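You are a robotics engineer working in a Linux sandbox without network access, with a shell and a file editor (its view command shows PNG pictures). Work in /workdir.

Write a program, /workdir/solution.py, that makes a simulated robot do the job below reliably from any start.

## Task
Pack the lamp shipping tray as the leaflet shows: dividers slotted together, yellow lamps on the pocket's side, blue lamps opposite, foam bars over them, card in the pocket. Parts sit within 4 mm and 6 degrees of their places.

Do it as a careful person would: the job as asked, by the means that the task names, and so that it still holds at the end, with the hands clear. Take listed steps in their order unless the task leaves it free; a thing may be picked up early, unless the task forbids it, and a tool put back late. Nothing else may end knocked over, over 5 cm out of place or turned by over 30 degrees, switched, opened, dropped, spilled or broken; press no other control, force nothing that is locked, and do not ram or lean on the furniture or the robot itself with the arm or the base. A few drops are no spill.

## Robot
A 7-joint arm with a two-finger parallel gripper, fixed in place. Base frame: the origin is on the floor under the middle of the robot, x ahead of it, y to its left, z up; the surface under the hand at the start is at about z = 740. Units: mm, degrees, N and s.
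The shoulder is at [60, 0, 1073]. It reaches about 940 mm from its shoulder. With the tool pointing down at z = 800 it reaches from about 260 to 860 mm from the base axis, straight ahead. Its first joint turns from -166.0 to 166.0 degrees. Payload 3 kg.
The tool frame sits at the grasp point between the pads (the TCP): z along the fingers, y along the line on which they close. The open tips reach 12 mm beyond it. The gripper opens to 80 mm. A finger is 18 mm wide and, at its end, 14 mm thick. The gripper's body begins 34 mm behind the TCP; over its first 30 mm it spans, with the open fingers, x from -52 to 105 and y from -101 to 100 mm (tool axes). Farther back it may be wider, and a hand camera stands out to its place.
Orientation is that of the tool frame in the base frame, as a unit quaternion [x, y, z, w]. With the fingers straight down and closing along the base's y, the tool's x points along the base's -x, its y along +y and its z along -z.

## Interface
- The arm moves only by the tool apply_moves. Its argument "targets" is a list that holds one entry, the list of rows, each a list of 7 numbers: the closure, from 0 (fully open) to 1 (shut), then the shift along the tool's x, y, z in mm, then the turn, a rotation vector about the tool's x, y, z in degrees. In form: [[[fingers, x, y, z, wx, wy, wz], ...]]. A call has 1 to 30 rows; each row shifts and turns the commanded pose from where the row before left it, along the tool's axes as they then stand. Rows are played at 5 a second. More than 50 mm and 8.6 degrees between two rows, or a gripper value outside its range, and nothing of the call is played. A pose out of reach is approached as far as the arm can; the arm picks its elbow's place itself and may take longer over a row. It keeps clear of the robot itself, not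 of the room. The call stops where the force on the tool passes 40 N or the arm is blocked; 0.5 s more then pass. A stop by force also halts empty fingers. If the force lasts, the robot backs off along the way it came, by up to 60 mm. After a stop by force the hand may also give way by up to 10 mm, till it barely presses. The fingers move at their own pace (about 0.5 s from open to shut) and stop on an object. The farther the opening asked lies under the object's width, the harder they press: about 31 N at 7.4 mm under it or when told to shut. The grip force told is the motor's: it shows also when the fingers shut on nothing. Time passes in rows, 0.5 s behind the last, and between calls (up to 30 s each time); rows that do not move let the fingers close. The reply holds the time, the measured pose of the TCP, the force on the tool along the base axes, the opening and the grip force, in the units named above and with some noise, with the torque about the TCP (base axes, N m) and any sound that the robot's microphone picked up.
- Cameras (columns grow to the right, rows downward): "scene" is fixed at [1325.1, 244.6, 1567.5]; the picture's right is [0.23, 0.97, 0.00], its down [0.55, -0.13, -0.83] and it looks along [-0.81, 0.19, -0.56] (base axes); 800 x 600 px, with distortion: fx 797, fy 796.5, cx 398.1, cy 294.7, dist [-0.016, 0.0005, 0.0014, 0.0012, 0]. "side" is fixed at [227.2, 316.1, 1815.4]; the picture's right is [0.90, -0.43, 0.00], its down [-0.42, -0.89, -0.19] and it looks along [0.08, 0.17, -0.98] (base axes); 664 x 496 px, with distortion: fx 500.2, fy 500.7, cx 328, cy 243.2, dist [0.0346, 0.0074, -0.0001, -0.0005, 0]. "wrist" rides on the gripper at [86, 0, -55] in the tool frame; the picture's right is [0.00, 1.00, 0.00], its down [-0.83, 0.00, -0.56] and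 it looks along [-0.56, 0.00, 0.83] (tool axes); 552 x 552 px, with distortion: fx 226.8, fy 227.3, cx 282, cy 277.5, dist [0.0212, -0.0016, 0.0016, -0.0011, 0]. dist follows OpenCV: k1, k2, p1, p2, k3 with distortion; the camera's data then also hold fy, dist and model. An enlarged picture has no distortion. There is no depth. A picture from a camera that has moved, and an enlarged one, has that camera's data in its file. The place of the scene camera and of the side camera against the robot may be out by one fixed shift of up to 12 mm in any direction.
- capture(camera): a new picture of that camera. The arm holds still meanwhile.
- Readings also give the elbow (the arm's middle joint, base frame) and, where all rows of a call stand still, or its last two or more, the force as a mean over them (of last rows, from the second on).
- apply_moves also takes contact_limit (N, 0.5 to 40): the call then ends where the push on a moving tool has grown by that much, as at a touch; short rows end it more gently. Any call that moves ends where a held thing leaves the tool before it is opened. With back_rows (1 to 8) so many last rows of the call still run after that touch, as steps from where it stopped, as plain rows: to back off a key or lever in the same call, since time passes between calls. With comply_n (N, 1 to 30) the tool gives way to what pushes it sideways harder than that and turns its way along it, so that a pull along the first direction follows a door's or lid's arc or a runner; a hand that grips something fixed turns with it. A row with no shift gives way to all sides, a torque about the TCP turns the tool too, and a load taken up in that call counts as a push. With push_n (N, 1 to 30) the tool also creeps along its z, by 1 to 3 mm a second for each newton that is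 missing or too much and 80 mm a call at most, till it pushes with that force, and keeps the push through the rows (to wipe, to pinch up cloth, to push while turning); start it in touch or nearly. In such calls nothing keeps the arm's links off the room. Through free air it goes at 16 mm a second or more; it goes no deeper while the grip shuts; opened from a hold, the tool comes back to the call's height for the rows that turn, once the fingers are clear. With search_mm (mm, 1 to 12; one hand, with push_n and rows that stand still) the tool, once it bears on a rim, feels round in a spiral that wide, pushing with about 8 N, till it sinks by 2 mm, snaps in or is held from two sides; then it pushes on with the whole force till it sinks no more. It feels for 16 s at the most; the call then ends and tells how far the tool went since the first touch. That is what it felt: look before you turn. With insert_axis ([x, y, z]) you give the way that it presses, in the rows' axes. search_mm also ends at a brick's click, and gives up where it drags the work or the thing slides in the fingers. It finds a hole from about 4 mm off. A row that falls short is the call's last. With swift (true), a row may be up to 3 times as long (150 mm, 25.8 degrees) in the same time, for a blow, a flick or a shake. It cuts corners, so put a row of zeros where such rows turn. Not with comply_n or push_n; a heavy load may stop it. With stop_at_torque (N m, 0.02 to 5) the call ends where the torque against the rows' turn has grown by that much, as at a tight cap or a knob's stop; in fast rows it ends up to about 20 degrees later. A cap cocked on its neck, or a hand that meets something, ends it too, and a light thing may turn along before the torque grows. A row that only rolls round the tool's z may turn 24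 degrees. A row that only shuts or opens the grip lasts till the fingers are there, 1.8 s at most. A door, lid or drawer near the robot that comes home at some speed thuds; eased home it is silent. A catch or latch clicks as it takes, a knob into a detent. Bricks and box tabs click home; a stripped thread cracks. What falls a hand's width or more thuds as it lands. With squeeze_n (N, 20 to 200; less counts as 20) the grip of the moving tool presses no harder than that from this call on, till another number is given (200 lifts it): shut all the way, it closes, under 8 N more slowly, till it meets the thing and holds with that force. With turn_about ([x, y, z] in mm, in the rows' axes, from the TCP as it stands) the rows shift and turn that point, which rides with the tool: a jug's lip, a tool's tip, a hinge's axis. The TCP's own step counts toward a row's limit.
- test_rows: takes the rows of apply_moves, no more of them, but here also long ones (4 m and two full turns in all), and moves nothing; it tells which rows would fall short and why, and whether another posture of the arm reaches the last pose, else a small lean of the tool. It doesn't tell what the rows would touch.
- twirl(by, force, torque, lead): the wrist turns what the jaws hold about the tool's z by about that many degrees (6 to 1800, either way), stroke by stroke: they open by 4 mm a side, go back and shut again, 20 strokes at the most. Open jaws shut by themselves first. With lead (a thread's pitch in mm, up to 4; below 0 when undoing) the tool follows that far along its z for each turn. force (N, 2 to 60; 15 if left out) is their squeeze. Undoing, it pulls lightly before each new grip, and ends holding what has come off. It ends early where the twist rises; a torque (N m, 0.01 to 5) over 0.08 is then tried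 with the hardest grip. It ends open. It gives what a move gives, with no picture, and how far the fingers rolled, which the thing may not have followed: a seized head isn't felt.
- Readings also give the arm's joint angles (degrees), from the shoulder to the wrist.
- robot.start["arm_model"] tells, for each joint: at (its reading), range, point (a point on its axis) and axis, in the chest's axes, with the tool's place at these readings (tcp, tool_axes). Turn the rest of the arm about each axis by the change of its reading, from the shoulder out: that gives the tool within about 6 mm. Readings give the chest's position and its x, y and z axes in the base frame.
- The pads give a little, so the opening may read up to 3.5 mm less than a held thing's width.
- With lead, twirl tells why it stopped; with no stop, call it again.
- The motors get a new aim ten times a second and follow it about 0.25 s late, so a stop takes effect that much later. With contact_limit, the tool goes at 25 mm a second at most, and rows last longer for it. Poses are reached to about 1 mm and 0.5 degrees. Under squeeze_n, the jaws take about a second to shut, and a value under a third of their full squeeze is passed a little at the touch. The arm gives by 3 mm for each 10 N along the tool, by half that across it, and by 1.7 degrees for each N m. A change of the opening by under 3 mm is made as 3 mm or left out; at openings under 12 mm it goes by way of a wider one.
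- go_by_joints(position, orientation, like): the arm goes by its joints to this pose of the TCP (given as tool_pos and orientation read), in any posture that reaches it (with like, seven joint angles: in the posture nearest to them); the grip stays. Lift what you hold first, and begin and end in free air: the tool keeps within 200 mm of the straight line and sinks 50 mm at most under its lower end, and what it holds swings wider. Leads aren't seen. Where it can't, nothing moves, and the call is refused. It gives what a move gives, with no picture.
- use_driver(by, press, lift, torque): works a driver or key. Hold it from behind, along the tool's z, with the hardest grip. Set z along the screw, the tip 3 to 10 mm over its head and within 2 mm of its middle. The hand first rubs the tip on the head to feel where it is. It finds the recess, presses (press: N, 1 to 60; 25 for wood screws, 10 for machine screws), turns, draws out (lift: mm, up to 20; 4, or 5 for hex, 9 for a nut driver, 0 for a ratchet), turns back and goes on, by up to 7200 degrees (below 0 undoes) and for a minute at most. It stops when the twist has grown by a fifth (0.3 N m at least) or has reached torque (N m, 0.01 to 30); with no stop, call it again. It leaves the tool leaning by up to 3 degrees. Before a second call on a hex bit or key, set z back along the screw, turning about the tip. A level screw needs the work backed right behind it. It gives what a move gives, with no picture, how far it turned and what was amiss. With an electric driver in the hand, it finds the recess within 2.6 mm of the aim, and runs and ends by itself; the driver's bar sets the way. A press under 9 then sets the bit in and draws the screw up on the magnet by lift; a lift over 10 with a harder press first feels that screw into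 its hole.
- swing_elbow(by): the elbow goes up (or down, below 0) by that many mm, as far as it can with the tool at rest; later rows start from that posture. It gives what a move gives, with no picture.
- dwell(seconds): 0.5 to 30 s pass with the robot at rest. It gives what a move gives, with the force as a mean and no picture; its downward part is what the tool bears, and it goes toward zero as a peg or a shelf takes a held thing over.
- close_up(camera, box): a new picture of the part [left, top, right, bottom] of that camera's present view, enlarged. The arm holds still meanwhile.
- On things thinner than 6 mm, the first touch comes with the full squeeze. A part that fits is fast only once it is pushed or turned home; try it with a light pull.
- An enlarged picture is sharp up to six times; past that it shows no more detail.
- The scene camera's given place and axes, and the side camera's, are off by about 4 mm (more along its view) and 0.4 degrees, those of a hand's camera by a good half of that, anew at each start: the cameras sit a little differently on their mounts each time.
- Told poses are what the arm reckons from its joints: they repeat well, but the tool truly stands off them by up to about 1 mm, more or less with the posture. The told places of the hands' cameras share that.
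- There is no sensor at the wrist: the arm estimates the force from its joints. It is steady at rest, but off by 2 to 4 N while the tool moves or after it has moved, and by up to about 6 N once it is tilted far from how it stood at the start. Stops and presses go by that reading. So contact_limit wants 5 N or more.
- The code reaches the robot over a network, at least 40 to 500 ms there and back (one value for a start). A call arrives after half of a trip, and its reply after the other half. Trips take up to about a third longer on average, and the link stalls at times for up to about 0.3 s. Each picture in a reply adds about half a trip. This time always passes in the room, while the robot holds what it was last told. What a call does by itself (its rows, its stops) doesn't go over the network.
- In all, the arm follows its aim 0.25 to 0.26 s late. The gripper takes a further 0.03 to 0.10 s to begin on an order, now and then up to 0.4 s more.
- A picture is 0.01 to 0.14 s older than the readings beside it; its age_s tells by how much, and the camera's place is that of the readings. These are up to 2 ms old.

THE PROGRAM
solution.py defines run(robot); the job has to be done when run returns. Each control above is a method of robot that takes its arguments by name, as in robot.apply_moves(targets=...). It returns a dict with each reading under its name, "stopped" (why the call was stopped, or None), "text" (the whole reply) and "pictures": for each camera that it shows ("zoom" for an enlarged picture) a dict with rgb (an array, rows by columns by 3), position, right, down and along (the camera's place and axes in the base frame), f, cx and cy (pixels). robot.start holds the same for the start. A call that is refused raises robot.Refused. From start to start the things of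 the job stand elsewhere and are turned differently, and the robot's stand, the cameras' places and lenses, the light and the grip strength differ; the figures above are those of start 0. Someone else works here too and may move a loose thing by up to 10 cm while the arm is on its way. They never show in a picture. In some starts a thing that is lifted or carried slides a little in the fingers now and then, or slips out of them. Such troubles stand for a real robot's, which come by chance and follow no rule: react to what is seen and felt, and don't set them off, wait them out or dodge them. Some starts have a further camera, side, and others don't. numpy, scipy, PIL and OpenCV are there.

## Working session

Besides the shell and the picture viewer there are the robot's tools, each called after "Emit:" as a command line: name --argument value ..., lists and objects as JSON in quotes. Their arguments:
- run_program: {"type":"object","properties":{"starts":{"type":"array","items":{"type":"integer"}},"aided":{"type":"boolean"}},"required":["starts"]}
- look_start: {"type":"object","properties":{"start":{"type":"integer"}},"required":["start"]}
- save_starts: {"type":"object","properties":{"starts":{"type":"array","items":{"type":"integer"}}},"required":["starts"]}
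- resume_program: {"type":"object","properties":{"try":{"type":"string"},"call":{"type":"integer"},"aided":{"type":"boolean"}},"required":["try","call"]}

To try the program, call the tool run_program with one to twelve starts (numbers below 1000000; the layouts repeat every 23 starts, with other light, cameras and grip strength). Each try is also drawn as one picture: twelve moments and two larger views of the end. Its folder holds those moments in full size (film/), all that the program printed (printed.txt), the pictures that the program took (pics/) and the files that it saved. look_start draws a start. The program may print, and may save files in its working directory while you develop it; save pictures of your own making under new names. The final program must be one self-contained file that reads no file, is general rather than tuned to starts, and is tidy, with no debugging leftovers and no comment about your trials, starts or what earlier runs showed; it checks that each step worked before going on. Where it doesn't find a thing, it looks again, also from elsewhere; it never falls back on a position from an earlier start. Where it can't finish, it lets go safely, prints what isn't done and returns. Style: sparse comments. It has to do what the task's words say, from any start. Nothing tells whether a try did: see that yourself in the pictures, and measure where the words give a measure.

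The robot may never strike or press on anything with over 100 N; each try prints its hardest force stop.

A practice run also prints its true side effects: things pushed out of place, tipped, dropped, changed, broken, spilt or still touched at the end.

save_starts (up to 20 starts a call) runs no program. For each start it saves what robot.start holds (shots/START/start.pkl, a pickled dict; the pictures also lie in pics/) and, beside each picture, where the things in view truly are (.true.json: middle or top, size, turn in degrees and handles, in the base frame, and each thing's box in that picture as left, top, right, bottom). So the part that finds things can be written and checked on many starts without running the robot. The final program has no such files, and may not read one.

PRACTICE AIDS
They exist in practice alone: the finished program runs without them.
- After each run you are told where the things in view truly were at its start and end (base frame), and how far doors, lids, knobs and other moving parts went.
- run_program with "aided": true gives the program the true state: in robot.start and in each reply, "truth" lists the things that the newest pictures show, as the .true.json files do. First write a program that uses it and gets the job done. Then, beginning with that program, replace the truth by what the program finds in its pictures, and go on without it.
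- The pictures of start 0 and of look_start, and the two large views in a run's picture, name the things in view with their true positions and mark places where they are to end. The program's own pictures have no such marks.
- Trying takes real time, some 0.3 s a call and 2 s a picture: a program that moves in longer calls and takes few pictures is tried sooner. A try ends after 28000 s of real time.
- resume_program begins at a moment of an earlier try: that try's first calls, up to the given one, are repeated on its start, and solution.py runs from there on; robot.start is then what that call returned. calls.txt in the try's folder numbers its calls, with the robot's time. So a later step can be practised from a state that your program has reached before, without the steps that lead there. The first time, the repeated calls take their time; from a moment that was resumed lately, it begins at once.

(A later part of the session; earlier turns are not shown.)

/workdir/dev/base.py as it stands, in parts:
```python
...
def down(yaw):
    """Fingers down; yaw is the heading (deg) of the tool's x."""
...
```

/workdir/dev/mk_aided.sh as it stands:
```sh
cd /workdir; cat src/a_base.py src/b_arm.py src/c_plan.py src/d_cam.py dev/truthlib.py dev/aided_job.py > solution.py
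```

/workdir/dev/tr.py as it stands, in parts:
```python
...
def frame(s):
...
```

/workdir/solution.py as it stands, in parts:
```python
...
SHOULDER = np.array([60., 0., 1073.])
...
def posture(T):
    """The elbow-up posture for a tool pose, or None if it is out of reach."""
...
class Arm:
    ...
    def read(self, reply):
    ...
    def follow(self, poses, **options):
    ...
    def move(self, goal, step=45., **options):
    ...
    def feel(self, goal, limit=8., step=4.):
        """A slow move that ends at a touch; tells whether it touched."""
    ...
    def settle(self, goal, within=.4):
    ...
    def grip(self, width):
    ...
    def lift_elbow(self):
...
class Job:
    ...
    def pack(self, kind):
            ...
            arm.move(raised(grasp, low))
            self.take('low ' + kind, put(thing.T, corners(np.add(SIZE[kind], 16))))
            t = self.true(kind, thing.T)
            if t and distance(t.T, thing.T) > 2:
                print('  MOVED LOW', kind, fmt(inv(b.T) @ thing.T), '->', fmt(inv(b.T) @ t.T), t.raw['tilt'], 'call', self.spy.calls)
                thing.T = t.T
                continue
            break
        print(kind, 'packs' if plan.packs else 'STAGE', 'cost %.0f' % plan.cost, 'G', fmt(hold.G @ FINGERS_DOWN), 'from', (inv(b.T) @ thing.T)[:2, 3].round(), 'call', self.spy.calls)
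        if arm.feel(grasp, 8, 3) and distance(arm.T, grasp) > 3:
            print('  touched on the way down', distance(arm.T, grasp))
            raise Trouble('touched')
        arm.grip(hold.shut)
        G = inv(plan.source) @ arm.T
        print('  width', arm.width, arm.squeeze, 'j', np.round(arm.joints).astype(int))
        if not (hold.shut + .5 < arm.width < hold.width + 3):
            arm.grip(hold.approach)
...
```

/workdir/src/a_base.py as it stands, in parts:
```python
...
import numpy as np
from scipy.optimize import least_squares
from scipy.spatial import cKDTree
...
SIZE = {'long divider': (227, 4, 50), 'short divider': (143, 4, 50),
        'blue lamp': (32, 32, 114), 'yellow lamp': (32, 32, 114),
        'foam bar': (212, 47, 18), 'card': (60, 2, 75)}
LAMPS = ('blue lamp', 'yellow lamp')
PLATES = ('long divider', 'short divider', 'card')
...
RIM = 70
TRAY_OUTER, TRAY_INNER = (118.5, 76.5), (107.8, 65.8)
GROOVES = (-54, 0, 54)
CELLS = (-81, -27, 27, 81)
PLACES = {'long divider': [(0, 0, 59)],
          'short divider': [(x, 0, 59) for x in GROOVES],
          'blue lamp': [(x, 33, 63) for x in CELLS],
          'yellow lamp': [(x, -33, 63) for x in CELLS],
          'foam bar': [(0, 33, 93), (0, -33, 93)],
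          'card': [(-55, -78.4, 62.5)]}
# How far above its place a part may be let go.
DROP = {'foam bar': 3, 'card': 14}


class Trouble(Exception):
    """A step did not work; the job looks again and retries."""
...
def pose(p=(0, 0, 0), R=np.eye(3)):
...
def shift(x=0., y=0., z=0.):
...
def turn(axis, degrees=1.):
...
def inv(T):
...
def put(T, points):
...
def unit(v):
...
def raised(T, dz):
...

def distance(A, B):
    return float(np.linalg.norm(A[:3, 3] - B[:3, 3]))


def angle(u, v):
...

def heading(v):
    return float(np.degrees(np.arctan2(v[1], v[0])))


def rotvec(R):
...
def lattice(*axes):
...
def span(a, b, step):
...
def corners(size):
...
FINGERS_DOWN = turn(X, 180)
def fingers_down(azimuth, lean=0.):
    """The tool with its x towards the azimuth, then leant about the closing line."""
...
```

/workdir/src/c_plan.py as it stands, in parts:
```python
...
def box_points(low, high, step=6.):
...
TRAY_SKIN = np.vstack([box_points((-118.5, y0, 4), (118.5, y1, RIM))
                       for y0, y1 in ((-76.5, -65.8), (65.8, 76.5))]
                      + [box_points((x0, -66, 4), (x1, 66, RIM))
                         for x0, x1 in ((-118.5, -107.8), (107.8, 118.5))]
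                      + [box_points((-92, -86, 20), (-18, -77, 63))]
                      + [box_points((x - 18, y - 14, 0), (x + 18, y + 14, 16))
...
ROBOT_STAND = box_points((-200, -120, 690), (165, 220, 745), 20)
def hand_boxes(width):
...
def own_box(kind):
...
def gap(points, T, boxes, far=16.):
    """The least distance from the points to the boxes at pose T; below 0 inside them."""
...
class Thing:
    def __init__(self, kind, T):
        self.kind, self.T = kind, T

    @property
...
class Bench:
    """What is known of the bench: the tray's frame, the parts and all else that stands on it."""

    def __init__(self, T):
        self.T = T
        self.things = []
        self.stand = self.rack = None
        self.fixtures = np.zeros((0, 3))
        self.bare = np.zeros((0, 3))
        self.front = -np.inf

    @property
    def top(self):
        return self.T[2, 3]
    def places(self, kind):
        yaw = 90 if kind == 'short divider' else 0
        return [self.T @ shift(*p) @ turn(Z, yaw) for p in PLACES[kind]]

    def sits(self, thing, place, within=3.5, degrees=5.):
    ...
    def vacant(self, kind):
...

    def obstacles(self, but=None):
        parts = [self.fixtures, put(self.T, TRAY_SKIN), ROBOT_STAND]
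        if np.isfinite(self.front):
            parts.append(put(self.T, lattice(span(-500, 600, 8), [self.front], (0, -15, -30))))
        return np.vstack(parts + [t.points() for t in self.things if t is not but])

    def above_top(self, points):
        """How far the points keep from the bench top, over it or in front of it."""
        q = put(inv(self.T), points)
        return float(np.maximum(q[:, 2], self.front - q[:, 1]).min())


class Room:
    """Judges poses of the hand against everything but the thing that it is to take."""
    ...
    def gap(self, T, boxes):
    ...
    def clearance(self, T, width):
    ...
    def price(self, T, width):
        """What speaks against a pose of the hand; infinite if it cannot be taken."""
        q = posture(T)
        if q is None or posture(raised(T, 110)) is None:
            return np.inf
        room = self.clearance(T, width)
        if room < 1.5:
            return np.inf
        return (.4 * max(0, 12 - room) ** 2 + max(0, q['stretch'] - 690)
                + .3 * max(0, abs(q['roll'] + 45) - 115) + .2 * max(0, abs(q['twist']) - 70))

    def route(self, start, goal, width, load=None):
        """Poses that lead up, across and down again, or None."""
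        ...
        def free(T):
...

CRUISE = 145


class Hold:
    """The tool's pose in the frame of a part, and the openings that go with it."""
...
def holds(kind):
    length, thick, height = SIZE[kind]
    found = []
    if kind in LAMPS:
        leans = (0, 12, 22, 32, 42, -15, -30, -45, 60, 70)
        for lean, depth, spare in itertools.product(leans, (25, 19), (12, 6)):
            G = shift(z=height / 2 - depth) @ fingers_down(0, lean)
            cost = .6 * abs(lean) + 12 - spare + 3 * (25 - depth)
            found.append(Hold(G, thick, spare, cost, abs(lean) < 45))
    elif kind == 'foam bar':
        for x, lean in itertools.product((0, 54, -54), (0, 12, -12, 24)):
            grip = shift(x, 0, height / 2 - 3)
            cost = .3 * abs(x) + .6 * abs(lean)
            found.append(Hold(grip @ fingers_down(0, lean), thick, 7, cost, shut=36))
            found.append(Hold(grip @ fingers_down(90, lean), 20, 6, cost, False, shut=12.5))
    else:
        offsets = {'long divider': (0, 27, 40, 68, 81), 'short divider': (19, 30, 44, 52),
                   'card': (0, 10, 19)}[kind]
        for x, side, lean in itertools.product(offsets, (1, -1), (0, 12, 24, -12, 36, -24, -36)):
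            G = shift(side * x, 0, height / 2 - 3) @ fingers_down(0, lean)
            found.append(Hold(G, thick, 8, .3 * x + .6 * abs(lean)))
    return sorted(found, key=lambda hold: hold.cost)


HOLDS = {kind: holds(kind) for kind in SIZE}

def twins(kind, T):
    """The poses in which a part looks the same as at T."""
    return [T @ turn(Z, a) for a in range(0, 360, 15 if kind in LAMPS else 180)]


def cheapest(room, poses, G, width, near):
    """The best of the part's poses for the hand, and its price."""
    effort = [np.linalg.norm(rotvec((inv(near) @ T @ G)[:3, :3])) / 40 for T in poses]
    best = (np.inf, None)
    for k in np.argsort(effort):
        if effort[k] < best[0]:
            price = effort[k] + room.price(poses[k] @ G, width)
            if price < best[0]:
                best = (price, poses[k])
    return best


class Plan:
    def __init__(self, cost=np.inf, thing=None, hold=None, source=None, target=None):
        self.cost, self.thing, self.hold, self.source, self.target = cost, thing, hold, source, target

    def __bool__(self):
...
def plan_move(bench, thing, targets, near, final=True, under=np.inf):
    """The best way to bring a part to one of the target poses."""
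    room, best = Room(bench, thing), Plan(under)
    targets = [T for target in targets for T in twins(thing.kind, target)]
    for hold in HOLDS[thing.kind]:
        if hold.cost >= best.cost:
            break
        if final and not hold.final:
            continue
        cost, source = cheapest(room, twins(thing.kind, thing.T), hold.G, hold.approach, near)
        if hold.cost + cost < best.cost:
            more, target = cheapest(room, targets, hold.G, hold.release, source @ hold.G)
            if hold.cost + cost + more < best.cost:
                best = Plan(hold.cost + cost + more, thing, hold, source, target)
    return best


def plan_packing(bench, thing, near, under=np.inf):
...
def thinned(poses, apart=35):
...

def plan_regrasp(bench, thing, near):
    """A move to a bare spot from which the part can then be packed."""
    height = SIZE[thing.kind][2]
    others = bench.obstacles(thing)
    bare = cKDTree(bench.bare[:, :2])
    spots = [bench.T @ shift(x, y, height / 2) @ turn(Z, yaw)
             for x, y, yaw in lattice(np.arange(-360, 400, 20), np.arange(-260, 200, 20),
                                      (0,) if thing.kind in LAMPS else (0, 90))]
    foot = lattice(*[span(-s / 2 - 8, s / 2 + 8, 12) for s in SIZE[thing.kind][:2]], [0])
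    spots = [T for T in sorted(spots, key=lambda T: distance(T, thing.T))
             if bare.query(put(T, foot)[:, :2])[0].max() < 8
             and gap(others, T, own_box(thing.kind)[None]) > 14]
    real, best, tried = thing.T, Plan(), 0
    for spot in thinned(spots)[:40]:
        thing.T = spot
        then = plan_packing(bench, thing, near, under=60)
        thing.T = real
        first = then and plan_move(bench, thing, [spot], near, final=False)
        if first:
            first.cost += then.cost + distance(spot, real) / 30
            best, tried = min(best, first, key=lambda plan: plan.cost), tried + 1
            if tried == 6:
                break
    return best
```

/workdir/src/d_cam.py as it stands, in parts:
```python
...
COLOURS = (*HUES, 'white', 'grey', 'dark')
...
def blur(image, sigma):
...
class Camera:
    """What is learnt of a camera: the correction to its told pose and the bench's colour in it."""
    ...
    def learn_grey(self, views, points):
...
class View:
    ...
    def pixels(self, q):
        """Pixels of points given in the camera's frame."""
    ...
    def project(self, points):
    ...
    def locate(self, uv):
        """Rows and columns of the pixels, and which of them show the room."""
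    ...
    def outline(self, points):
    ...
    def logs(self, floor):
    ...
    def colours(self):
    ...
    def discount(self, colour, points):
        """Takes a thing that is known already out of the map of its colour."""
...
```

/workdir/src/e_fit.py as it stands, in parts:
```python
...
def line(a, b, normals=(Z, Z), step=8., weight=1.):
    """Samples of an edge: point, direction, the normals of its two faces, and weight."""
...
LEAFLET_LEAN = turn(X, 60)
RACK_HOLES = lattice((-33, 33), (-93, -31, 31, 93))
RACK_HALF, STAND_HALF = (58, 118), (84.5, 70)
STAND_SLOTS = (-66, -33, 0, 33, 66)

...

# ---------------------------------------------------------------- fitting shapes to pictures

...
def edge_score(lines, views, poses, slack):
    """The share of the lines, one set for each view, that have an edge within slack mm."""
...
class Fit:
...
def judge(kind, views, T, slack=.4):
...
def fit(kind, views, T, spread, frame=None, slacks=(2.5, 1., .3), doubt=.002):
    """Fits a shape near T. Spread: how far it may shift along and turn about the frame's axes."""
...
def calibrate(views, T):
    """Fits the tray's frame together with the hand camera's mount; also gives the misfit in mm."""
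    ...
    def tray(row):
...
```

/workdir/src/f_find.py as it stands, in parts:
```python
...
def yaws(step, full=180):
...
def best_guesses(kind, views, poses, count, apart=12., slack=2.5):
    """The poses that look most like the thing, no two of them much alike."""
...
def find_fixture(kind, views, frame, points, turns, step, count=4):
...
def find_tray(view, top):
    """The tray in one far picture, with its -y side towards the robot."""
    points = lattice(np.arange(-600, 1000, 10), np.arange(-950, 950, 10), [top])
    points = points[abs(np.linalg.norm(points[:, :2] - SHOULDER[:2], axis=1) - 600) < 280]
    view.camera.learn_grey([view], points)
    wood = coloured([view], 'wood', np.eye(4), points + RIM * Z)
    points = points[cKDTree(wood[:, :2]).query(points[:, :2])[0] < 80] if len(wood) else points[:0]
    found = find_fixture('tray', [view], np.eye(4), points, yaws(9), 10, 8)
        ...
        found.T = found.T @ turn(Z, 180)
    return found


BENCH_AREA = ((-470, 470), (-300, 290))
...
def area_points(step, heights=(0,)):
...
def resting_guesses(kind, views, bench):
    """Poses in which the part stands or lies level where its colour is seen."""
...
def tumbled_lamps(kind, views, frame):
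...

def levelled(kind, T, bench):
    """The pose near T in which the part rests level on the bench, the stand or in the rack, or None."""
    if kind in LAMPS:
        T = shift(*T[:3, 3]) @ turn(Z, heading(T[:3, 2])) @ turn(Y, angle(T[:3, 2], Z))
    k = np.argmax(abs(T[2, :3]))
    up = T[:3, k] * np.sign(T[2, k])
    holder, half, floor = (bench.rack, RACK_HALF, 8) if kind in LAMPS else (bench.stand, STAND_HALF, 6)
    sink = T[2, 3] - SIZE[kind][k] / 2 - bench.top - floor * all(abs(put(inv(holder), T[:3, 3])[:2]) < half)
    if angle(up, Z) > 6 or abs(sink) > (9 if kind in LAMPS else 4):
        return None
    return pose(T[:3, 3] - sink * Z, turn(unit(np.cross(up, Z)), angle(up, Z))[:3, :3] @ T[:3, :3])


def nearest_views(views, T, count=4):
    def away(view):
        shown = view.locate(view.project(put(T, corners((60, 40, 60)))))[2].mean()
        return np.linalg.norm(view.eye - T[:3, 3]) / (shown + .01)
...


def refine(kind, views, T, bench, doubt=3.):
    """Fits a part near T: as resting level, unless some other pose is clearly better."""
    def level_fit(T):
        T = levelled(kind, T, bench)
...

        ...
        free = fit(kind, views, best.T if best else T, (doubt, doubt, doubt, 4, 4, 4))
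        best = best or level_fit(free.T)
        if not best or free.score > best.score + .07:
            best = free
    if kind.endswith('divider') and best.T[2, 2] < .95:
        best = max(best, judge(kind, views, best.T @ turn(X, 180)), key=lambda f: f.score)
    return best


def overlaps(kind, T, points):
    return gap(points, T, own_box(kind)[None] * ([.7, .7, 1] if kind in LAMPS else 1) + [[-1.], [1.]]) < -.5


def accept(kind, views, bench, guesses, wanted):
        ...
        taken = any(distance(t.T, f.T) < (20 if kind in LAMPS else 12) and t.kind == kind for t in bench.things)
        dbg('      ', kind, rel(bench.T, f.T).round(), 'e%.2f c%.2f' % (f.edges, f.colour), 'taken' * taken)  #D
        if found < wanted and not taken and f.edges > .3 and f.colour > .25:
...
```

View /workdir/v/g1.png

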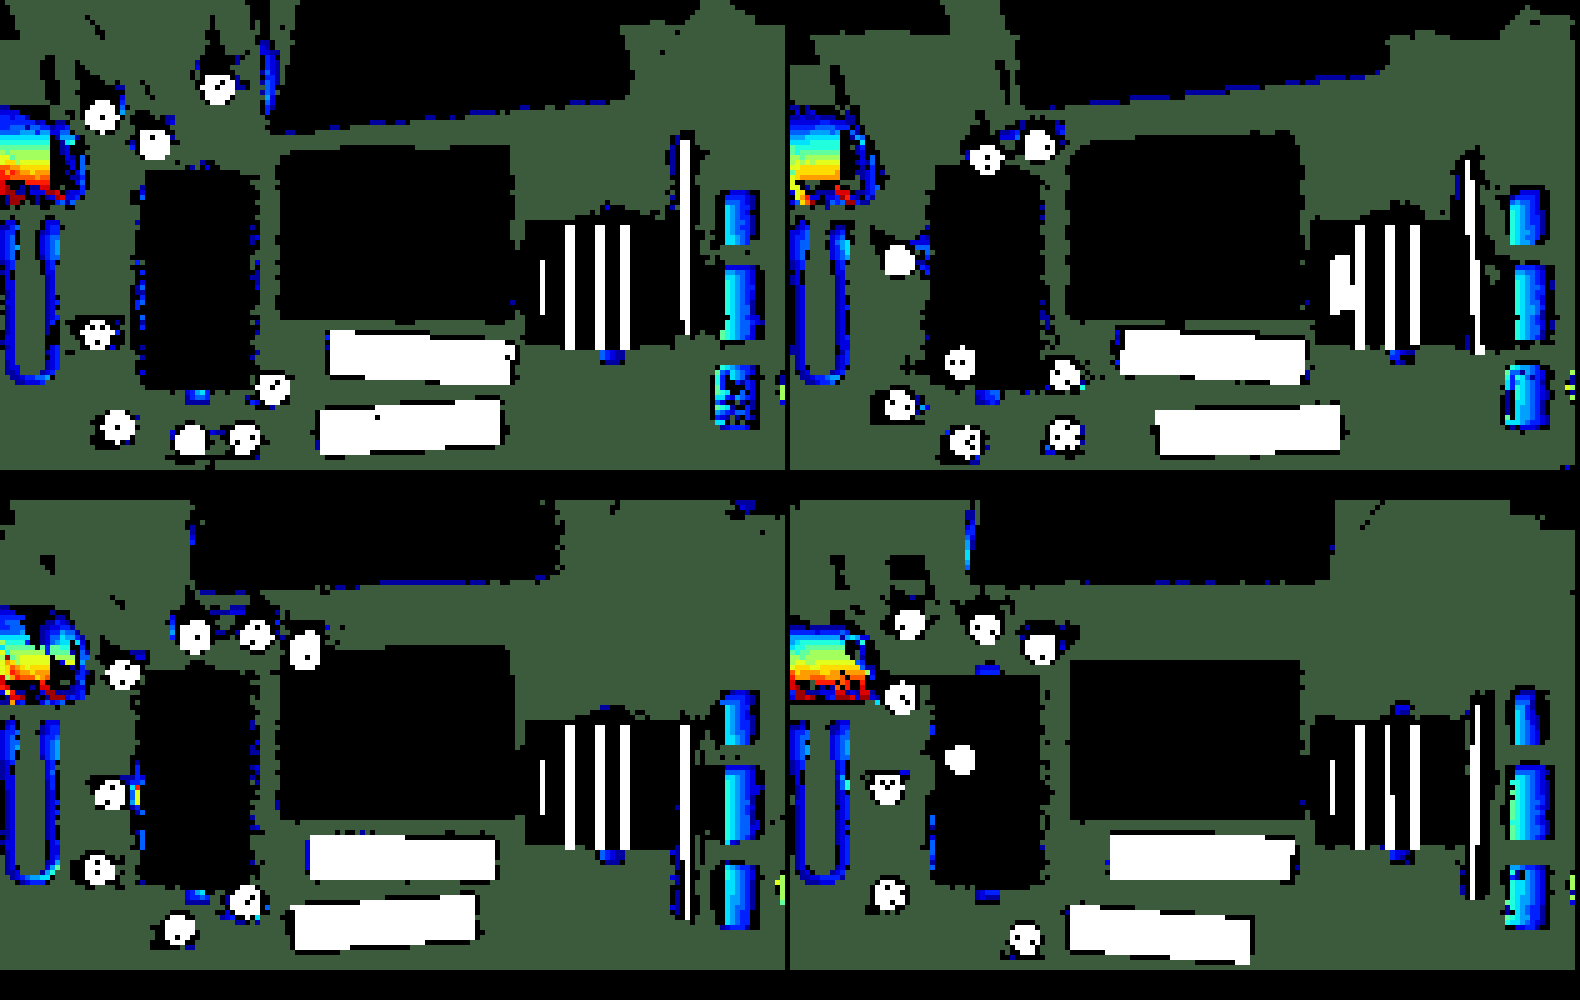

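```bash
cd /workdir; python3 - <<'E'
s=open('src/a_base.py').read()
s=s.replace("from scipy.optimize import","from scipy.ndimage import binary_opening\nfrom scipy.optimize import")
s=s.replace("# How far above its place a part may be let go.\nDROP = {'foam bar': 3, 'card': 14}\n","""# How far above its place a part may be let go, and from how high it is felt down.
DROP = {'foam bar': 3, 'card': 14}
ENTRY = {'long divider': 46, 'short divider': 60, 'blue lamp': 38, 'yellow lamp': 38, 'foam bar': 46, 'card': 52}
""")
s=s.replace('''def distance(A, B):''','''def moved(T, by):
    return shift(*by) @ T


def distance(A, B):''')
s=s.replace('''def heading(v):''','''def swung(T, u, v):
    """T turned about its own origin by the least turn that takes u to v."""
    return pose(T[:3, 3], turn(unit(np.cross(u, v)), angle(u, v))[:3, :3] @ T[:3, :3])


def heading(v):''')
open('src/a_base.py','w').write(s)

s=open('src/c_plan.py').read()
s=s.replace('''    def __init__(self, kind, T):
        self.kind, self.T = kind, T
''','''    def __init__(self, kind, T, views=()):
        self.kind, self.T, self.views = kind, T, list(views)
''')
s=s.replace('''    """What is known of the bench: the tray's frame, the parts and all else that stands on it."""

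    def __init__(self, T):
        self.T = T
''','''    """What is known of the bench. Its frame lies under the tray, with -y towards the robot."""

    def __init__(self, T):
        self.T = self.tray = T
''')
s=s.replace("        self.fixtures = np.zeros((0, 3))\n        self.bare = np.zeros((0, 3))\n        self.front = -np.inf\n","        self.fixtures, self.clutter = [], np.zeros((0, 3))\n        self.front = -500\n")
s=s.replace("return [self.T @ shift(*p) @ turn(Z, yaw) for p in PLACES[kind]]","return [self.tray @ shift(*p) @ turn(Z, yaw) for p in PLACES[kind]]")
a=s.index("    def obstacles(self"); b=s.index("    def above_top")
s=s[:a]+'''    def solids(self, but=None):
        return [*self.fixtures, put(self.tray, TRAY_SKIN), *(t.points() for t in self.things if t is not but)]

    def obstacles(self, but=None):
        edge = put(self.T, lattice(span(-600, 700, 8), [self.front], (0, -15, -30)))
        return np.vstack([*self.solids(but), self.clutter, edge, ROBOT_STAND])

'''+s[b:]
s=s.replace('''        return (.4 * max(0, 12 - room) ** 2 + max(0, q['stretch'] - 690)
''','''        return (.4 * max(0, 12 - room) ** 2 + max(0, q['stretch'] - 690) + 25 * abs(T[2, 1])
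''')
s=s.replace("leans = (0, 12, 22, 32, 42, -15, -30, -45, 60, 70)","leans = (0, 12, 22, 32, 42, -15, -30, -42, -55, 55, 68, 80, 90)")
s=s.replace("found.append(Hold(grip @ fingers_down(0, lean), thick, 7, cost, shut=36))","found.append(Hold(grip @ fingers_down(0, lean), thick, 7, cost, shut=29))").replace("20, 6, cost, False, shut=12.5)","20, 6, cost, False, shut=9)")
s=s.replace('''def twins(kind, T):''','''def pinches(thing):
    """Holds across the height of a divider that lies about flat."""
    T = thing.T if thing.T[2, 1] > 0 else thing.T @ turn(Z, 180)
    if not thing.kind.endswith('divider') or T[2, 1] < .8:
        return []
    slope, found = np.degrees(np.arcsin(T[2, 2])), []
    offsets = (27, 40, 68, 81, 99) if thing.kind == 'long divider' else (19, 38, 57)
    for x, side, half, roll, (dip, cost), spare in itertools.product(
            offsets, (1, -1), (0, 180), {0, np.clip(slope, -7, 7)}, ((5, 0), (1.3, 6), (.3, 14)), (7, 4)):
        G = shift(side * x, dip * -1, 0) @ turn(X, -90 + roll) @ shift(z=12 - 25 * np.sin(np.radians(abs(roll)))) \\
            @ fingers_down(half)
        found.append(Hold(G, 50, spare, .1 * x + cost + 7 - spare, False))
    return found


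def twins(kind, T):''')
s=s.replace('''def cheapest(room''','''def nearest_twin(kind, T, like):
    if kind in LAMPS:
        return pose(T[:3, 3], swung(like, like[:3, 2], T[:3, 2])[:3, :3])
    return max(twins(kind, T), key=lambda twin: twin[:3, 0] @ like[:3, 0])


def cheapest(room''')
s=s.replace('''    def __init__(self, cost=np.inf, thing=None, hold=None, source=None, target=None):
        self.cost, self.thing, self.hold, self.source, self.target = cost, thing, hold, source, target
''','''    def __init__(self, cost=np.inf, thing=None, hold=None, source=None, target=None, final=True):
        self.cost, self.thing, self.hold, self.final = cost, thing, hold, final
        self.source, self.target = source, target
''')
s=s.replace("    for hold in HOLDS[thing.kind]:\n        if hold.cost >= best.cost:","    for hold in sorted(HOLDS[thing.kind] + ([] if final else pinches(thing)), key=lambda hold: hold.cost):\n        if hold.cost >= best.cost:")
s=s.replace("    return sorted(found, key=lambda hold: hold.cost)\n","    return found\n")
s=s.replace("thing, hold, source, target)\n    return best","thing, hold, source, target, final)\n    return best")
s=s[:s.index("def plan_regrasp")]+'''def free_spots(bench, thing):
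    """Where a part can be put down: upright, or if it lies flat, jutting over the front edge."""
    _, thick, height = SIZE[thing.kind]
    if thing.kind in PLATES and abs(thing.T[2, 1]) > .8:
        spots = [shift(x, bench.front + 16, thick / 2 + LEDGE_DROP) @ turn(Z, yaw) @ turn(X, 90)
                 for x, yaw in lattice(np.arange(-400, 440, 20), (-70, -45, 45, 70))]
    else:
        spots = [shift(x, y, height / 2) @ turn(Z, yaw) for x, y, yaw in lattice(
            np.arange(-360, 400, 20), np.arange(bench.front + 15, 140, 20), (0,) if thing.kind in LAMPS else (0, 90))]
        spots = [T for T in spots if put(T, corners(SIZE[thing.kind]))[:, 1].min() > bench.front + 8]
    others = bench.obstacles(thing)
    others = others[others[:, 2] > bench.top + 1]
    spots = sorted((bench.T @ T for T in spots), key=lambda T: distance(T, thing.T))
    inside = [(bench.tray, TRAY_OUTER), (bench.rack, RACK_HALF)]
    return [T for T in spots if gap(others, T, own_box(thing.kind)[None]) > 12
            and not any(all(abs(put(inv(F), T[:3, 3])[:2]) < half) for F, half in inside)]


def plan_regrasp(bench, thing, near):
    """A move to a free spot from which the part can then be packed."""
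    real, best, tried = thing.T, Plan(), 0
    for spot in thinned(free_spots(bench, thing))[:60]:
        thing.T = spot
        then = plan_packing(bench, thing, near, under=110)
        thing.T = real
        first = then and plan_move(bench, thing, [spot], near, final=False)
        if first:
            first.cost += then.cost + distance(spot, real) / 30
            best, tried = min(best, first, key=lambda plan: plan.cost), tried + 1
            if tried == 8:
                break
    return best
'''
s=s.replace("CRUISE = 145\n","CRUISE = 145\nLEDGE_DROP = 6\n")
open('src/c_plan.py','w').write(s)

s=open('src/e_fit.py').read()
s=s.replace("RACK_HALF, STAND_HALF = (58, 118), (84.5, 70)\n","")
open('src/e_fit.py','w').write(s)
s=open('src/a_base.py').read()
s=s.replace("GROOVES = ","RACK_HALF, STAND_HALF = (58, 118), (84.5, 70)\nGROOVES = ")
open('src/a_base.py','w').write(s)

s=open('src/d_cam.py').read()
s+='''
    def keep_changes(self, earlier):
        """Drops the edges that an earlier picture from the same place shows as well."""
        change = abs(blur(self.logs(.14) - earlier.logs(.14), 1.2)).max(axis=2)
        changed = cv2.dilate((change - blur(change, 12) / 2 > .045).astype(np.uint8), np.ones((5, 5)))
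        self.thin_edges *= changed[..., None]
        self.edge_maps = {}
        self.segment_mask = changed


class HandCamera(Camera):
    def __init__(self, arm):
        super().__init__()
        self.arm = arm
        self.full = View(arm.robot.start['pictures']['wrist'], self)
        self.on_tool = inv(arm.T) @ self.full.told

    def tool_pose(self, eye, azimuth, lean):
        """The tool's pose that puts the camera at eye."""
        T = fingers_down(azimuth, lean)
        return moved(T, eye - (T @ self.on_tool)[:3, 3])

    def take(self, points=None):
        """A picture, enlarged to the points if any are given."""
        side = size = self.full.size[0]
        if points is not None:
            uv = np.clip(self.full.pixels(put(inv(self.arm.T @ self.on_tool), points)), 0, side)
            size = int(np.clip(np.ptp(uv, axis=0).max() + 16, side / 3, side))
        if size > .85 * side:
            picture = self.arm.robot.capture(camera='wrist')['pictures']['wrist']
        else:
            left, top = np.clip((uv.min(axis=0) + uv.max(axis=0) - size) / 2, 0, side - size).astype(int)
            box = [int(left), int(top), int(left) + size, int(top) + size]
            picture = self.arm.robot.close_up(camera='wrist', box=box)['pictures']['zoom']
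        return View(picture, self, self.arm.T, self.arm.width)
'''
open('src/d_cam.py','w').write(s)

s=open('src/f_find.py').read()
a=s.index("def levelled("); b=s.index("def nearest_views(")
s=s[:a]+'''def levelled(kind, T, bench):
    """The pose near T in which the part rests level on whatever is under it, or None."""
    if kind in LAMPS:
        T = shift(*T[:3, 3]) @ turn(Z, heading(T[:3, 2])) @ turn(Y, angle(T[:3, 2], Z))
    k = np.argmax(abs(T[2, :3]))
    up = T[:3, k] * np.sign(T[2, k])
    holders = [(bench.tray, np.add(TRAY_OUTER, 6), PLACES[kind][0][2] - SIZE[kind][2] / 2),
               (bench.rack, RACK_HALF, 8 if k == 2 and kind in LAMPS else 34), (bench.stand, STAND_HALF, 6)]
    floor = next((z for F, half, z in holders if all(abs(put(inv(F), T[:3, 3])[:2]) < half)), 0)
    sink = T[2, 3] - SIZE[kind][k] / 2 - bench.top - floor
    if angle(up, Z) > 6 or abs(sink) > (9 if kind in LAMPS else 6.5):
        return None
    return raised(swung(T, up, Z), -sink)


'''+s[b:]
s=s.replace('''        best = best or level_fit(free.T)
        if not best or free.score > best.score + .07:
            best = free
''','''        best = best or level_fit(free.T)
        free.score -= .1 if kind in LAMPS or abs(free.T[2, 1]) < .8 else .04
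        if not best or free.score > best.score:
            best = free
''')
s=s.replace('''    if kind.endswith('divider') and best.T[2, 2] < .95:
        best = max(best, judge(kind, views, best.T @ turn(X, 180)), key=lambda f: f.score)
''','''    if kind not in LAMPS and best.T[2, 2] < .95:
        flipped = judge(kind, views, best.T @ turn(X, 180))
        if (flipped.T[2, 2] > 0 if kind == 'foam bar' else flipped.edges + .5 * flipped.colour > best.edges + .5 * best.colour):
            best.T = flipped.T
''')
a=s.index("def overlaps(")
s=s[:a]+'''def claimed(kind, T, bench, but=None):
    """Whether a known part, or something fixed, is in the way of this pose."""
    core = np.maximum(own_box(kind) * (.6, .6, .8) if kind in LAMPS else own_box(kind) * (.9, 1, .8), [[-999], [3]])
    core[0] = -core[1]
    others = [t for t in bench.things if t is not but]
    return (any(t.kind == kind and distance(t.T, T) < 14 for t in others)
            or sum(gap(p[None], T, core[None]) < 0 for t in others if t.kind == kind for p in t.points()[::7]) > 5)


def candidates(kind, views, bench, guesses, but=None):
    """The guesses that hold up in a fit, best first, each with the views that it was fitted in."""
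    fits = []
    for T in guesses:
        near = nearest_views(views, T)
        f = refine(kind, near, T, bench)
        dbg('      ', kind, rel(bench.T, f.T).round(), 'e%.2f c%.2f' % (f.edges, f.colour))  #D
        if f.edges > .3 and f.colour > .2:
            fits.append((f, near))
    return sorted(fits, key=lambda pair: -pair[0].score)


def find_front(views, frame):
    """The y of the bench's front edge."""
    edge = np.array(line((-400, 0, 0), (400, 0, 0), step=10))
    ys = np.arange(-420, -180, .5)
    return ys[np.argmax(edge_score([edge] * len(views), views, np.array([frame @ shift(y=y) for y in ys]), .5))]


def map_clutter(views, bench):
    """Points that unknown things may take up: those through which no view sees the bare bench."""
    heights = np.arange(0, 121, 8)
    points = area_points(6, heights)
    bare, other = 0, 0
    for view in views:
        light = blur(view.logs(.07)[..., 1], 1.)
        plain = ((view.colours[..., COLOURS.index('grey')] > .5) & (light > -.6) & (light < .3)
                 & (blur(np.linalg.norm(view.thin_edges, axis=2), 1.5) < .06))
        known = np.any([view.outline(solid) for solid in bench.solids()], axis=0)
        known = cv2.dilate(known.astype(np.uint8), np.ones((7, 7))) > 0
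        v, u, seen = view.locate(view.project(put(bench.T, points)))
        bare, other = bare + (seen & (plain & ~known)[v, u]), other + (seen & ~(plain | known)[v, u])
    taken = ((bare == 0) & (other > 1) & (points[:, 1] > bench.front + 6))
    taken = np.cumprod(taken.reshape(len(np.arange(*BENCH_AREA[0], 6)), -1, len(heights)), axis=2) > 0
    taken[..., 1:] = binary_opening(taken[..., 1:], np.ones((3, 3, 1)))
    points = put(bench.T, points[taken.ravel()] * [1, 1, .6] + 4 * Z)
    return points[cKDTree(np.vstack(bench.solids())[:, :2]).query(points[:, :2])[0] > 9]
'''
open('src/f_find.py','w').write(s)
E
cat > src/g_job.py <<'E'


# ---------------------------------------------------------------- the job

LOOKOUTS = ((-110, 60), (-330, 60), (-330, -170), (-110, -170), (110, -170), (330, -170), (230, 10))
LOOKOUT_HEIGHT = 380
TRAY_VIEWS = ((0, 25), (330, -20), (270, 0), (225, -20), (180, 25))
NUDGES = ((0, 0), (2.5, 0), (-2.5, 0), (0, 2), (0, -2), (4.5, 0), (-4.5, 0))


def surroundings(kind, T, margin):
    return put(T, corners(np.add(SIZE[kind], 2 * margin)))


def way_out(grasp):
    """The direction in which the open hand leaves a part: as steeply up as the fingers allow."""
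    closing = grasp[:3, 1]
    return unit(Z - closing[2] * closing) if abs(closing[2]) < .8 else -grasp[:3, 2]


class Job:
    def __init__(self, robot):
        self.robot, self.arm = robot, Arm(robot)
        self.camera = HandCamera(self.arm)
        self.bench = None
        self.first_views = []
        self.held = None

    # ------------------------------------------------------------ getting about

    def travel(self, goal, load=None):
        poses = Room(self.bench).route(self.arm.T, goal, max(self.arm.width, 80 * (1 - self.arm.closure)), load)
        if poses is None:
            raise Trouble('no free way')
        stopped = self.arm.follow(poses)
        if stopped:
            raise Trouble(stopped)
        self.arm.lift_elbow()

    def lookout(self, x, y):
        B = self.bench.T
        eye = put(B, (x, y, LOOKOUT_HEIGHT))
        for back in range(0, 400, 20):
            T = self.camera.tool_pose(eye - back * unit((eye - SHOULDER) * [1, 1, 0]), heading(B[:3, 0]) + 270, 10)
            if posture(T):
                break
        return T

    def overview(self):
        """Pictures of the whole bench from above."""
        self.arm.closure = 1.
        views = []
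        for x, y in LOOKOUTS:
            T = self.lookout(x, y)
            if views:
                self.arm.move(T)
            else:
                self.travel(T)
            self.arm.settle(T)
            tag('wide')  #D
            views.append(self.camera.take())
        return views

    # ------------------------------------------------------------ looking

    def sight_tray(self):
        """The tray as a fixed camera sees it; the arm moves aside if it hides the tray."""
        top = self.arm.T[2, 3] - 313
        top = 740.
        pictures = self.robot.start['pictures']
        for swing in (-40, 80, -40, None):
            for name in ('scene', 'side'):
                found = name in pictures and find_tray(View(pictures[name], Camera()), top)
                if found and found.edges > .5 and found.colour > .4:
                    return found.T
            if swing is not None:
                self.arm.move(shift(*SHOULDER) @ turn(Z, swing) @ shift(*-SHOULDER) @ self.arm.T)
                pictures = {name: self.robot.capture(camera=name)['pictures'][name] for name in pictures}
        raise Trouble('no tray in sight')

    def fixture(self, kind, views, step, turns):
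        points = area_points(step)
        outside = points[:, 1] > 100 if kind == 'leaflet' else (abs(points[:, :2]) > (150, 110)).any(axis=1)
        found = find_fixture(kind, views, self.bench.T, points[outside], turns, step)
        dbg(kind, rel(self.bench.T, found.T).round(), 'e%.2f c%.2f' % (found.edges, found.colour))  #D
        if found.edges < .25:
            raise Trouble(f'no {kind} in sight')
        return found.T

    def measure_tray(self, wide):
        """Looks at the tray from all sides, which also tells how the hand camera sits."""
        B, views = self.bench.T, []
        for azimuth, lean in TRAY_VIEWS:
            azimuth += heading(B[:3, 0])
            sight = (fingers_down(azimuth, lean) @ turn(Y, -20))[:3, 2]
            T = self.camera.tool_pose(put(B, (0, 0, RIM)) - 230 * sight, azimuth, lean)
            if np.isfinite(Room(self.bench).price(T, 0)):
                self.travel(T)
                tag('cal')  #D
                views.append(self.camera.take(put(B, corners((250, 175, 0)) + (0, 0, RIM))))
        T, misfit = calibrate(wide + views, B)
        dbg('calibrated', len(views), rel(true_T(), T), self.camera.mount, misfit)  #D
        if len(views) < 3 or misfit > 1:
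            raise Trouble('the tray could not be measured')
        return T, max((T, T @ turn(Z, 180)), key=lambda F: judge('pocket', views, F, .7).score)

    def explore(self):
        self.bench = bench = Bench(self.sight_tray())
        views = self.overview()
        self.camera.learn_grey(views, put(bench.T, lattice(span(-400, 400, 10), span(-250, 130, 10), [0])))
        bench.T = bench.tray = fit('tray', views, bench.T, (10, 10, 3, 0, 0, 1.5), slacks=(8, 4, 1.5)).T
        leaflet = self.fixture('leaflet', views, 12, np.array([turn(Z, a) for a in range(-24, 25, 4)]))
        bench.fixtures = [put(leaflet @ LEAFLET_LEAN, box_points((-212, 0, -2), (212, 299, 2), 8))]
        bench.T, bench.tray = self.measure_tray(views)
        bench.front = find_front(views, bench.T)
        bench.stand, bench.rack = (self.fixture(kind, views, 8, yaws(90)) for kind in ('stand', 'rack'))
        bench.fixtures += [put(bench.stand, box_points((-84.5, -70, 0), (84.5, 70, 6))),
                           put(bench.stand, box_points((-82, -26, 0), (82, 26, 30))),
                           put(bench.rack, box_points((-58, -118, 0), (58, 118, 34)))]
        self.first_views = views
        self.take_stock(views)

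    def missing(self, kind):
        return len(PLACES[kind]) - sum(thing.kind == kind for thing in self.bench.things)

    def enlist(self, kind, views, guesses):
        for f, near in candidates(kind, views, self.bench, guesses):
            if self.missing(kind) and not claimed(kind, f.T, self.bench):
                self.bench.things.append(Thing(kind, f.T, near[:3]))

    def take_stock(self, views):
        """Finds every part that is not in its place yet."""
        bench = self.bench
        loose = [thing for kind in PLACES for thing in bench.loose(kind)]
        bench.things = [thing for thing in bench.things if thing not in loose]
        for view in views:
            view.discount('wood', put(bench.tray, corners((240, 156, RIM)) + RIM / 2 * Z))
            view.discount('wood', put(bench.stand, corners((170, 141, 6)) + 3 * Z))
        for kind in PLACES:
            if self.missing(kind):
                count = 12 if kind in LAMPS else self.missing(kind) + 2
                self.enlist(kind, views, best_guesses(kind, views, resting_guesses(kind, views, bench), count, 25))
            if self.missing(kind) and kind in LAMPS:
                self.enlist(kind, views, best_guesses(kind, views, tumbled_lamps(kind, views, bench.T), 12, 25))
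        bench.clutter = map_clutter(views, bench)
        report(self)  #D

    def look_again(self, thing, view):
        """Corrects a part's pose from a new view; tells whether it is still about where it was."""
        kind, bench = thing.kind, self.bench
        stays = refine(kind, [view] + thing.views[:2], thing.T, bench)
        here = judge(kind, [view], stays.T)
        dbg('   look', 'e%.2f c%.2f' % (here.edges, here.colour), 'shift', rel(thing.T, stays.T)[:3], err(kind, stays.T))  #D
        if kind == 'foam bar' or here.edges < .4:
            poses = resting_guesses(kind, [view], bench)
            poses = poses[np.linalg.norm(poses[:, :3, 3] - thing.T[:3, 3], axis=1) < 120]
            for f, _ in candidates(kind, [view], bench, best_guesses(kind, [view], poses, 3, 25)):
                if f.edges > .4 and f.score > here.score + .04 and distance(f.T, stays.T) > 4 \
                        and not claimed(kind, f.T, bench, thing):
                    dbg('   MOVED by', rel(thing.T, f.T), err(kind, f.T))  #D
                    thing.T, thing.views = f.T, [view]
                    return False
        if here.edges < .3:
            raise Trouble(f'the {kind} is not where it was')
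        close = distance(stays.T, thing.T) < 6
        thing.T = stays.T
        thing.views.insert(0, view)
        return close

    # ------------------------------------------------------------ handling

    def choose(self, kind):
        bench, near, best = self.bench, self.arm.T, Plan()
        for thing in bench.loose(kind):
            best = plan_packing(bench, thing, near, under=best.cost) or best
        if best.cost > 110:
            for thing in bench.loose(kind):
                plan = plan_regrasp(bench, thing, near)
                if plan.cost + 40 < best.cost:
                    best = plan
        if not best:
            raise Trouble(f'no {kind} within reach')
        return best

    def approach(self, plan):
        """Brings the open hand close to the part; tells whether the part is still there."""
        arm, thing, hold = self.arm, plan.thing, plan.hold
        grasp = plan.source @ hold.G
        out = way_out(grasp)
        near = next(d for d in range(8, 200, 3) if gap(thing.points(), moved(grasp, d * out), hand_boxes(0)[5:7]) > 8)
        arm.closure = 1 - hold.approach / 80
        self.travel(moved(grasp, (near + 50) * out))
        for step in range(2):
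            tag(('pre ', 'low ')[step] + thing.kind)  #D
            if not self.look_again(thing, self.camera.take(surroundings(thing.kind, thing.T, 12) if step else None)):
                if step:
                    arm.move(moved(arm.T, 50 * out))
                return False
            plan.source = nearest_twin(thing.kind, thing.T, plan.source)
            arm.settle(moved(plan.source @ hold.G, near * out))
        return True

    def holding(self, hold):
        least = hold.shut + 1 if hold.shut else max(.7, hold.width - 4)
        return least < self.arm.width < hold.width + 2.5

    def pick(self, plan):
        """Takes the part off the bench; gives the tool's pose in the part's frame."""
        arm, thing, hold = self.arm, plan.thing, plan.hold
        grasp = plan.source @ hold.G
        out = way_out(grasp)
        touched = arm.feel(grasp, 8, 3)
        if distance(arm.T, grasp) > 3:
            arm.move(moved(arm.T, 60 * out))
            raise Trouble(f'something is in the way at the {thing.kind}')
        if touched:
            arm.move(moved(arm.T, out))
        off = put(inv(grasp), arm.T[:3, 3])
        arm.grip(hold.shut)
        dbg('   gripped', arm.width, arm.squeeze, 'off', off, 'touched' * touched, np.round(arm.joints))  #D
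        if not self.holding(hold):
            arm.grip(hold.approach)
            arm.move(moved(arm.T, 60 * out))
            raise Trouble(f'the fingers missed the {thing.kind}')
        self.bench.things.remove(thing)
        self.held = plan
        arm.feel(raised(arm.T, 10), 15)
        return hold.G @ shift(off[0], 0, off[2])

    def check_hold(self, plan, G):
        """Measures how the part sits in the fingers now."""
        kind, tool = plan.thing.kind, self.arm.T
        if not self.holding(plan.hold):
            raise Trouble(f'the {kind} slipped out')
        if kind == 'foam bar':
            return G
        T = tool @ inv(G)
        tag('hand ' + kind)  #D
        view = self.camera.take(surroundings(kind, T, 10))
        before, now = judge(kind, [view], T), fit(kind, [view], T, (2, 0, 4, 0, 2, 0), tool)
        dbg('   in hand e%.2f -> %.2f' % (before.edges, now.edges), rel(T, now.T), 'was', err(kind, T), 'now', err(kind, now.T))  #D
        if kind in LAMPS and now.edges > max(.4, before.edges + .04):
            return inv(now.T) @ tool
        return G

    def lower(self, plan, G):
        """Feels the held part down into its place or onto the bench."""
        arm, kind = self.arm, plan.thing.kind
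        seat = raised(plan.target, -DROP.get(kind, 0)) if plan.final else plan.target
        room = Room(self.bench)
        end = next((d for d in range(-6, 19, 2) if room.clearance(raised(seat, d) @ G, plan.hold.release) > 1.5), 18)
        if not plan.final:
            arm.settle(raised(seat, 15) @ G)
            arm.feel(raised(seat, -LEDGE_DROP if plan.hold.width == 50 else end) @ G, 7, 2)
            return seat
        slack = {'foam bar': 36, 'card': 24}.get(kind, 12)
        for x, y in NUDGES:
            aim = seat @ shift(x, y)
            if kind == 'card':
                aside = -3.4 * self.bench.tray[:3, 1]
                arm.settle(moved(raised(aim, ENTRY[kind]), aside) @ G)
                arm.feel(moved(raised(aim, 45), aside) @ G)
                arm.feel(raised(aim, 43) @ G)
            else:
                arm.settle(raised(aim, ENTRY[kind]) @ G)
            touched = arm.feel(raised(aim, end) @ G, 8, 3)
            height = (arm.T @ inv(G))[2, 3] - seat[2, 3]
            dbg('   down', (x, y), 'aim', end, 'touched' * touched, 'height %.1f' % height, arm.force, arm.width)  #D
            if not self.holding(plan.hold):
                raise Trouble(f'the {kind} slipped out')
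            if height < max(slack, end + 2):
                return seat
            arm.move(raised(aim, ENTRY[kind]) @ G)
        raise Trouble(f'the {kind} does not go in')

    def let_go(self, plan):
        arm = self.arm
        arm.grip(plan.hold.release)
        self.held = None
        out = way_out(arm.T)
        arm.feel(moved(arm.T, 22 * out), 10)
        arm.move(moved(arm.T, 55 * out))

    def confirm(self, plan, T):
        """Looks whether the part lies as it should."""
        kind, bench = plan.thing.kind, self.bench
        tag('post ' + kind)  #D
        view = self.camera.take(surroundings(kind, T, 25))
        found = refine(kind, [view], T, bench)
        dbg('   rests e%.2f c%.2f' % (found.edges, found.colour), rel(T, found.T), err(kind, found.T), 'true', err(kind, T))  #D
        if found.edges < .3:
            raise Trouble(f'the {kind} is not where it was put')
        bench.things.append(Thing(kind, found.T, [view]))

    def advance(self, kind):
        """Moves one part of this kind into the tray, or to where it can be taken better."""
        plan = self.choose(kind)
        dbg(kind, 'packs' if plan.final else 'STAGE', 'cost %.0f' % plan.cost, 'G', plan.hold.G[:3, 3], rotvec((plan.hold.G @ FINGERS_DOWN)[:3, :3]).round(), 'from', rel(self.bench.T, plan.source).round(), 'to', rel(self.bench.T, plan.target).round(), calls())  #D
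        if not self.approach(plan):
            return
        G = self.pick(plan)
        self.travel(raised(plan.target, 85 if kind in LAMPS else 62) @ G, (kind, G))
        seat = self.lower(plan, self.check_hold(plan, G))
        self.let_go(plan)
        self.confirm(plan, seat)

    def recover(self):
        """Frees the hand and looks the whole bench over again."""
        if self.held and self.holding(self.held.hold):
            raise Trouble('still holding')
        self.held = None
        self.arm.feel(raised(self.arm.T, 25), 12)
        self.take_stock(self.overview())

    def undone(self):
        return [kind for kind in PLACES if self.bench is None or self.bench.vacant(kind)]

    def run(self):
        self.explore()
        troubles = 0
        for _ in range(60):
            if not self.undone():
                break
            try:
                self.advance(self.undone()[0])
            except Trouble as trouble:
                print('Looking again:', trouble)
                dbg(calls())  #D
                troubles += 1
                if troubles > 4:
                    raise
                self.recover()
        self.arm.move(raised(self.arm.T, 100))


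def run(robot):
    robot = spy(robot)  #D
    job = Job(robot)
    try:
        job.run()
    except Trouble as trouble:
        print('Stopped:', trouble)
    print('Not done: ' + ', '.join(job.undone()) if job.undone() else 'The tray is packed.')
    finish(job)  #D
E
cat > dev/spy.py <<'E'


# DEV instrumentation
import pickle
import time
np.set_printoptions(suppress=True, linewidth=200, precision=1)
SPY = None


class Spy:
    def __init__(self, robot):
        self.robot, self.start, self.n, self.tag, self.last = robot, robot.start, 0, '', robot.start
        self.truth = robot.start.get('truth')
        self.Refused, self.calls, self.t0 = robot.Refused, 0, time.time()
        self.B = true_frame(self.truth) if self.truth else None

    def __getattr__(self, name):
        def call(**kw):
            r = getattr(self.robot, name)(**kw)
            self.calls += 1
            self.truth = r.get('truth', self.truth)
            if 'tool_pos' in r:
                self.last = r
            if r.get('stopped') and 'as was asked' not in r['stopped']:
                print('   stop@%d:' % self.calls, r['stopped'][:70], np.round(r.get('wrist_force', 0), 1))
            if 'heard' in r['text']:
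                print('   sound@%d:' % self.calls, [l for l in r['text'].split('\n') if 'heard' in l][:2])
            if name in ('capture', 'close_up'):
                d = dict(list(r['pictures'].values())[0])
                d.update(png=cv2.imencode('.png', d['rgb'][..., ::-1])[1].tobytes(), truth=r.get('truth'), call=self.calls,
                         tool_pos=self.last['tool_pos'], orientation=self.last['orientation'], grip=self.last['grip_width'])
                del d['rgb']
                pickle.dump(d, open('p%03d_%s.pkl' % (self.n, self.tag.replace(' ', '_')), 'wb'))
                self.n += 1
            return r
        return call


def spy(robot):
    global SPY
    SPY = Spy(robot)
    return SPY


def tag(name):
    SPY.tag = name


def calls():
    return '[call %d p%d t%.0f real %.0f]' % (SPY.calls, SPY.n, SPY.last['time_s'], time.time() - SPY.t0)


def dbg(*a):
    print(*a)


def true_T():
    return SPY.B if SPY.B is not None else np.eye(4)


def err(kind, T):
    if not SPY.truth:
        return ''
    c = [t for t in true_things(SPY.truth) if t.kind == kind]
    if not c:
        return 'unseen'
    t = min(c, key=lambda t: distance(t.T, T))
    return 'err%s tilt %.0f/%.0f' % (true_T()[:3, :3].T @ (T[:3, 3] - t.T[:3, 3]), angle(T[:3, 2], Z), t.raw['tilt'])


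def report(job):
    b = job.bench
    for t in b.things:
        print('  stock', t.kind, rel(b.T, t.T).round(), err(t.kind, t.T))
    print('  missing', {k: job.missing(k) for k in PLACES if job.missing(k)}, 'front', b.front, calls())
    save(job, 'state%03d.pkl' % SPY.n)


def save(job, name):
    b = job.bench
    pickle.dump(dict(T=b.T, tray=b.tray, stand=b.stand, rack=b.rack, fixtures=b.fixtures, clutter=b.clutter, front=b.front,
                     things=[(t.kind, t.T) for t in b.things], mount=job.camera.mount, grey=job.camera.grey, tool=job.arm.T), open(name, 'wb'))


def finish(job):
    if job.bench:
        save(job, 'state_end.pkl')
    print('END', calls())
    print(' ' * 2500)
E
cat > dev/truthlib.py <<'E'


# DEV: truth helpers
KIND = {'long divider': 'long divider', 'short divider': 'short divider', 'green batch card': 'card',
        'yellow stick lamp': 'yellow lamp', 'blue stick lamp': 'blue lamp', 'pink foam bar': 'foam bar'}


def true_things(truth):
    out = []
    for t in truth:
        if t['name'] in KIND and 'size' in t:
            th = Thing(KIND[t['name']], shift(*t['centre']) @ turn(Z, t['yaw']))
            th.raw = t
            if not any(o.kind == th.kind and distance(o.T, th.T) < 3 for o in out):
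                out.append(th)
    return out


def true_frame(truth):
    card = [t for t in true_things(truth) if t.kind == 'card']
    if not card:
        return None
    T = card[0].T @ turn(Z, -90) @ shift(-179, 50, 0)
    T[2, 3] = 740
    return T


def rel(B, T):
    D = inv(B) @ T
    return np.r_[D[:3, 3], heading(D[:3, 0]), angle(D[:3, 2], Z)]
E
cat > dev/mk.sh <<'E'
cd /workdir
if [ "$1" = final ]; then cat src/*.py | grep -v '#D$' > solution.py; else cat src/*.py dev/truthlib.py dev/spy.py $2 > solution.py; fi
python3 -c "import ast;ast.parse(open('/workdir/solution.py').read())"; wc -l solution.py
E
sh dev/mk.sh dev
```

```text
1729 solution.py
```

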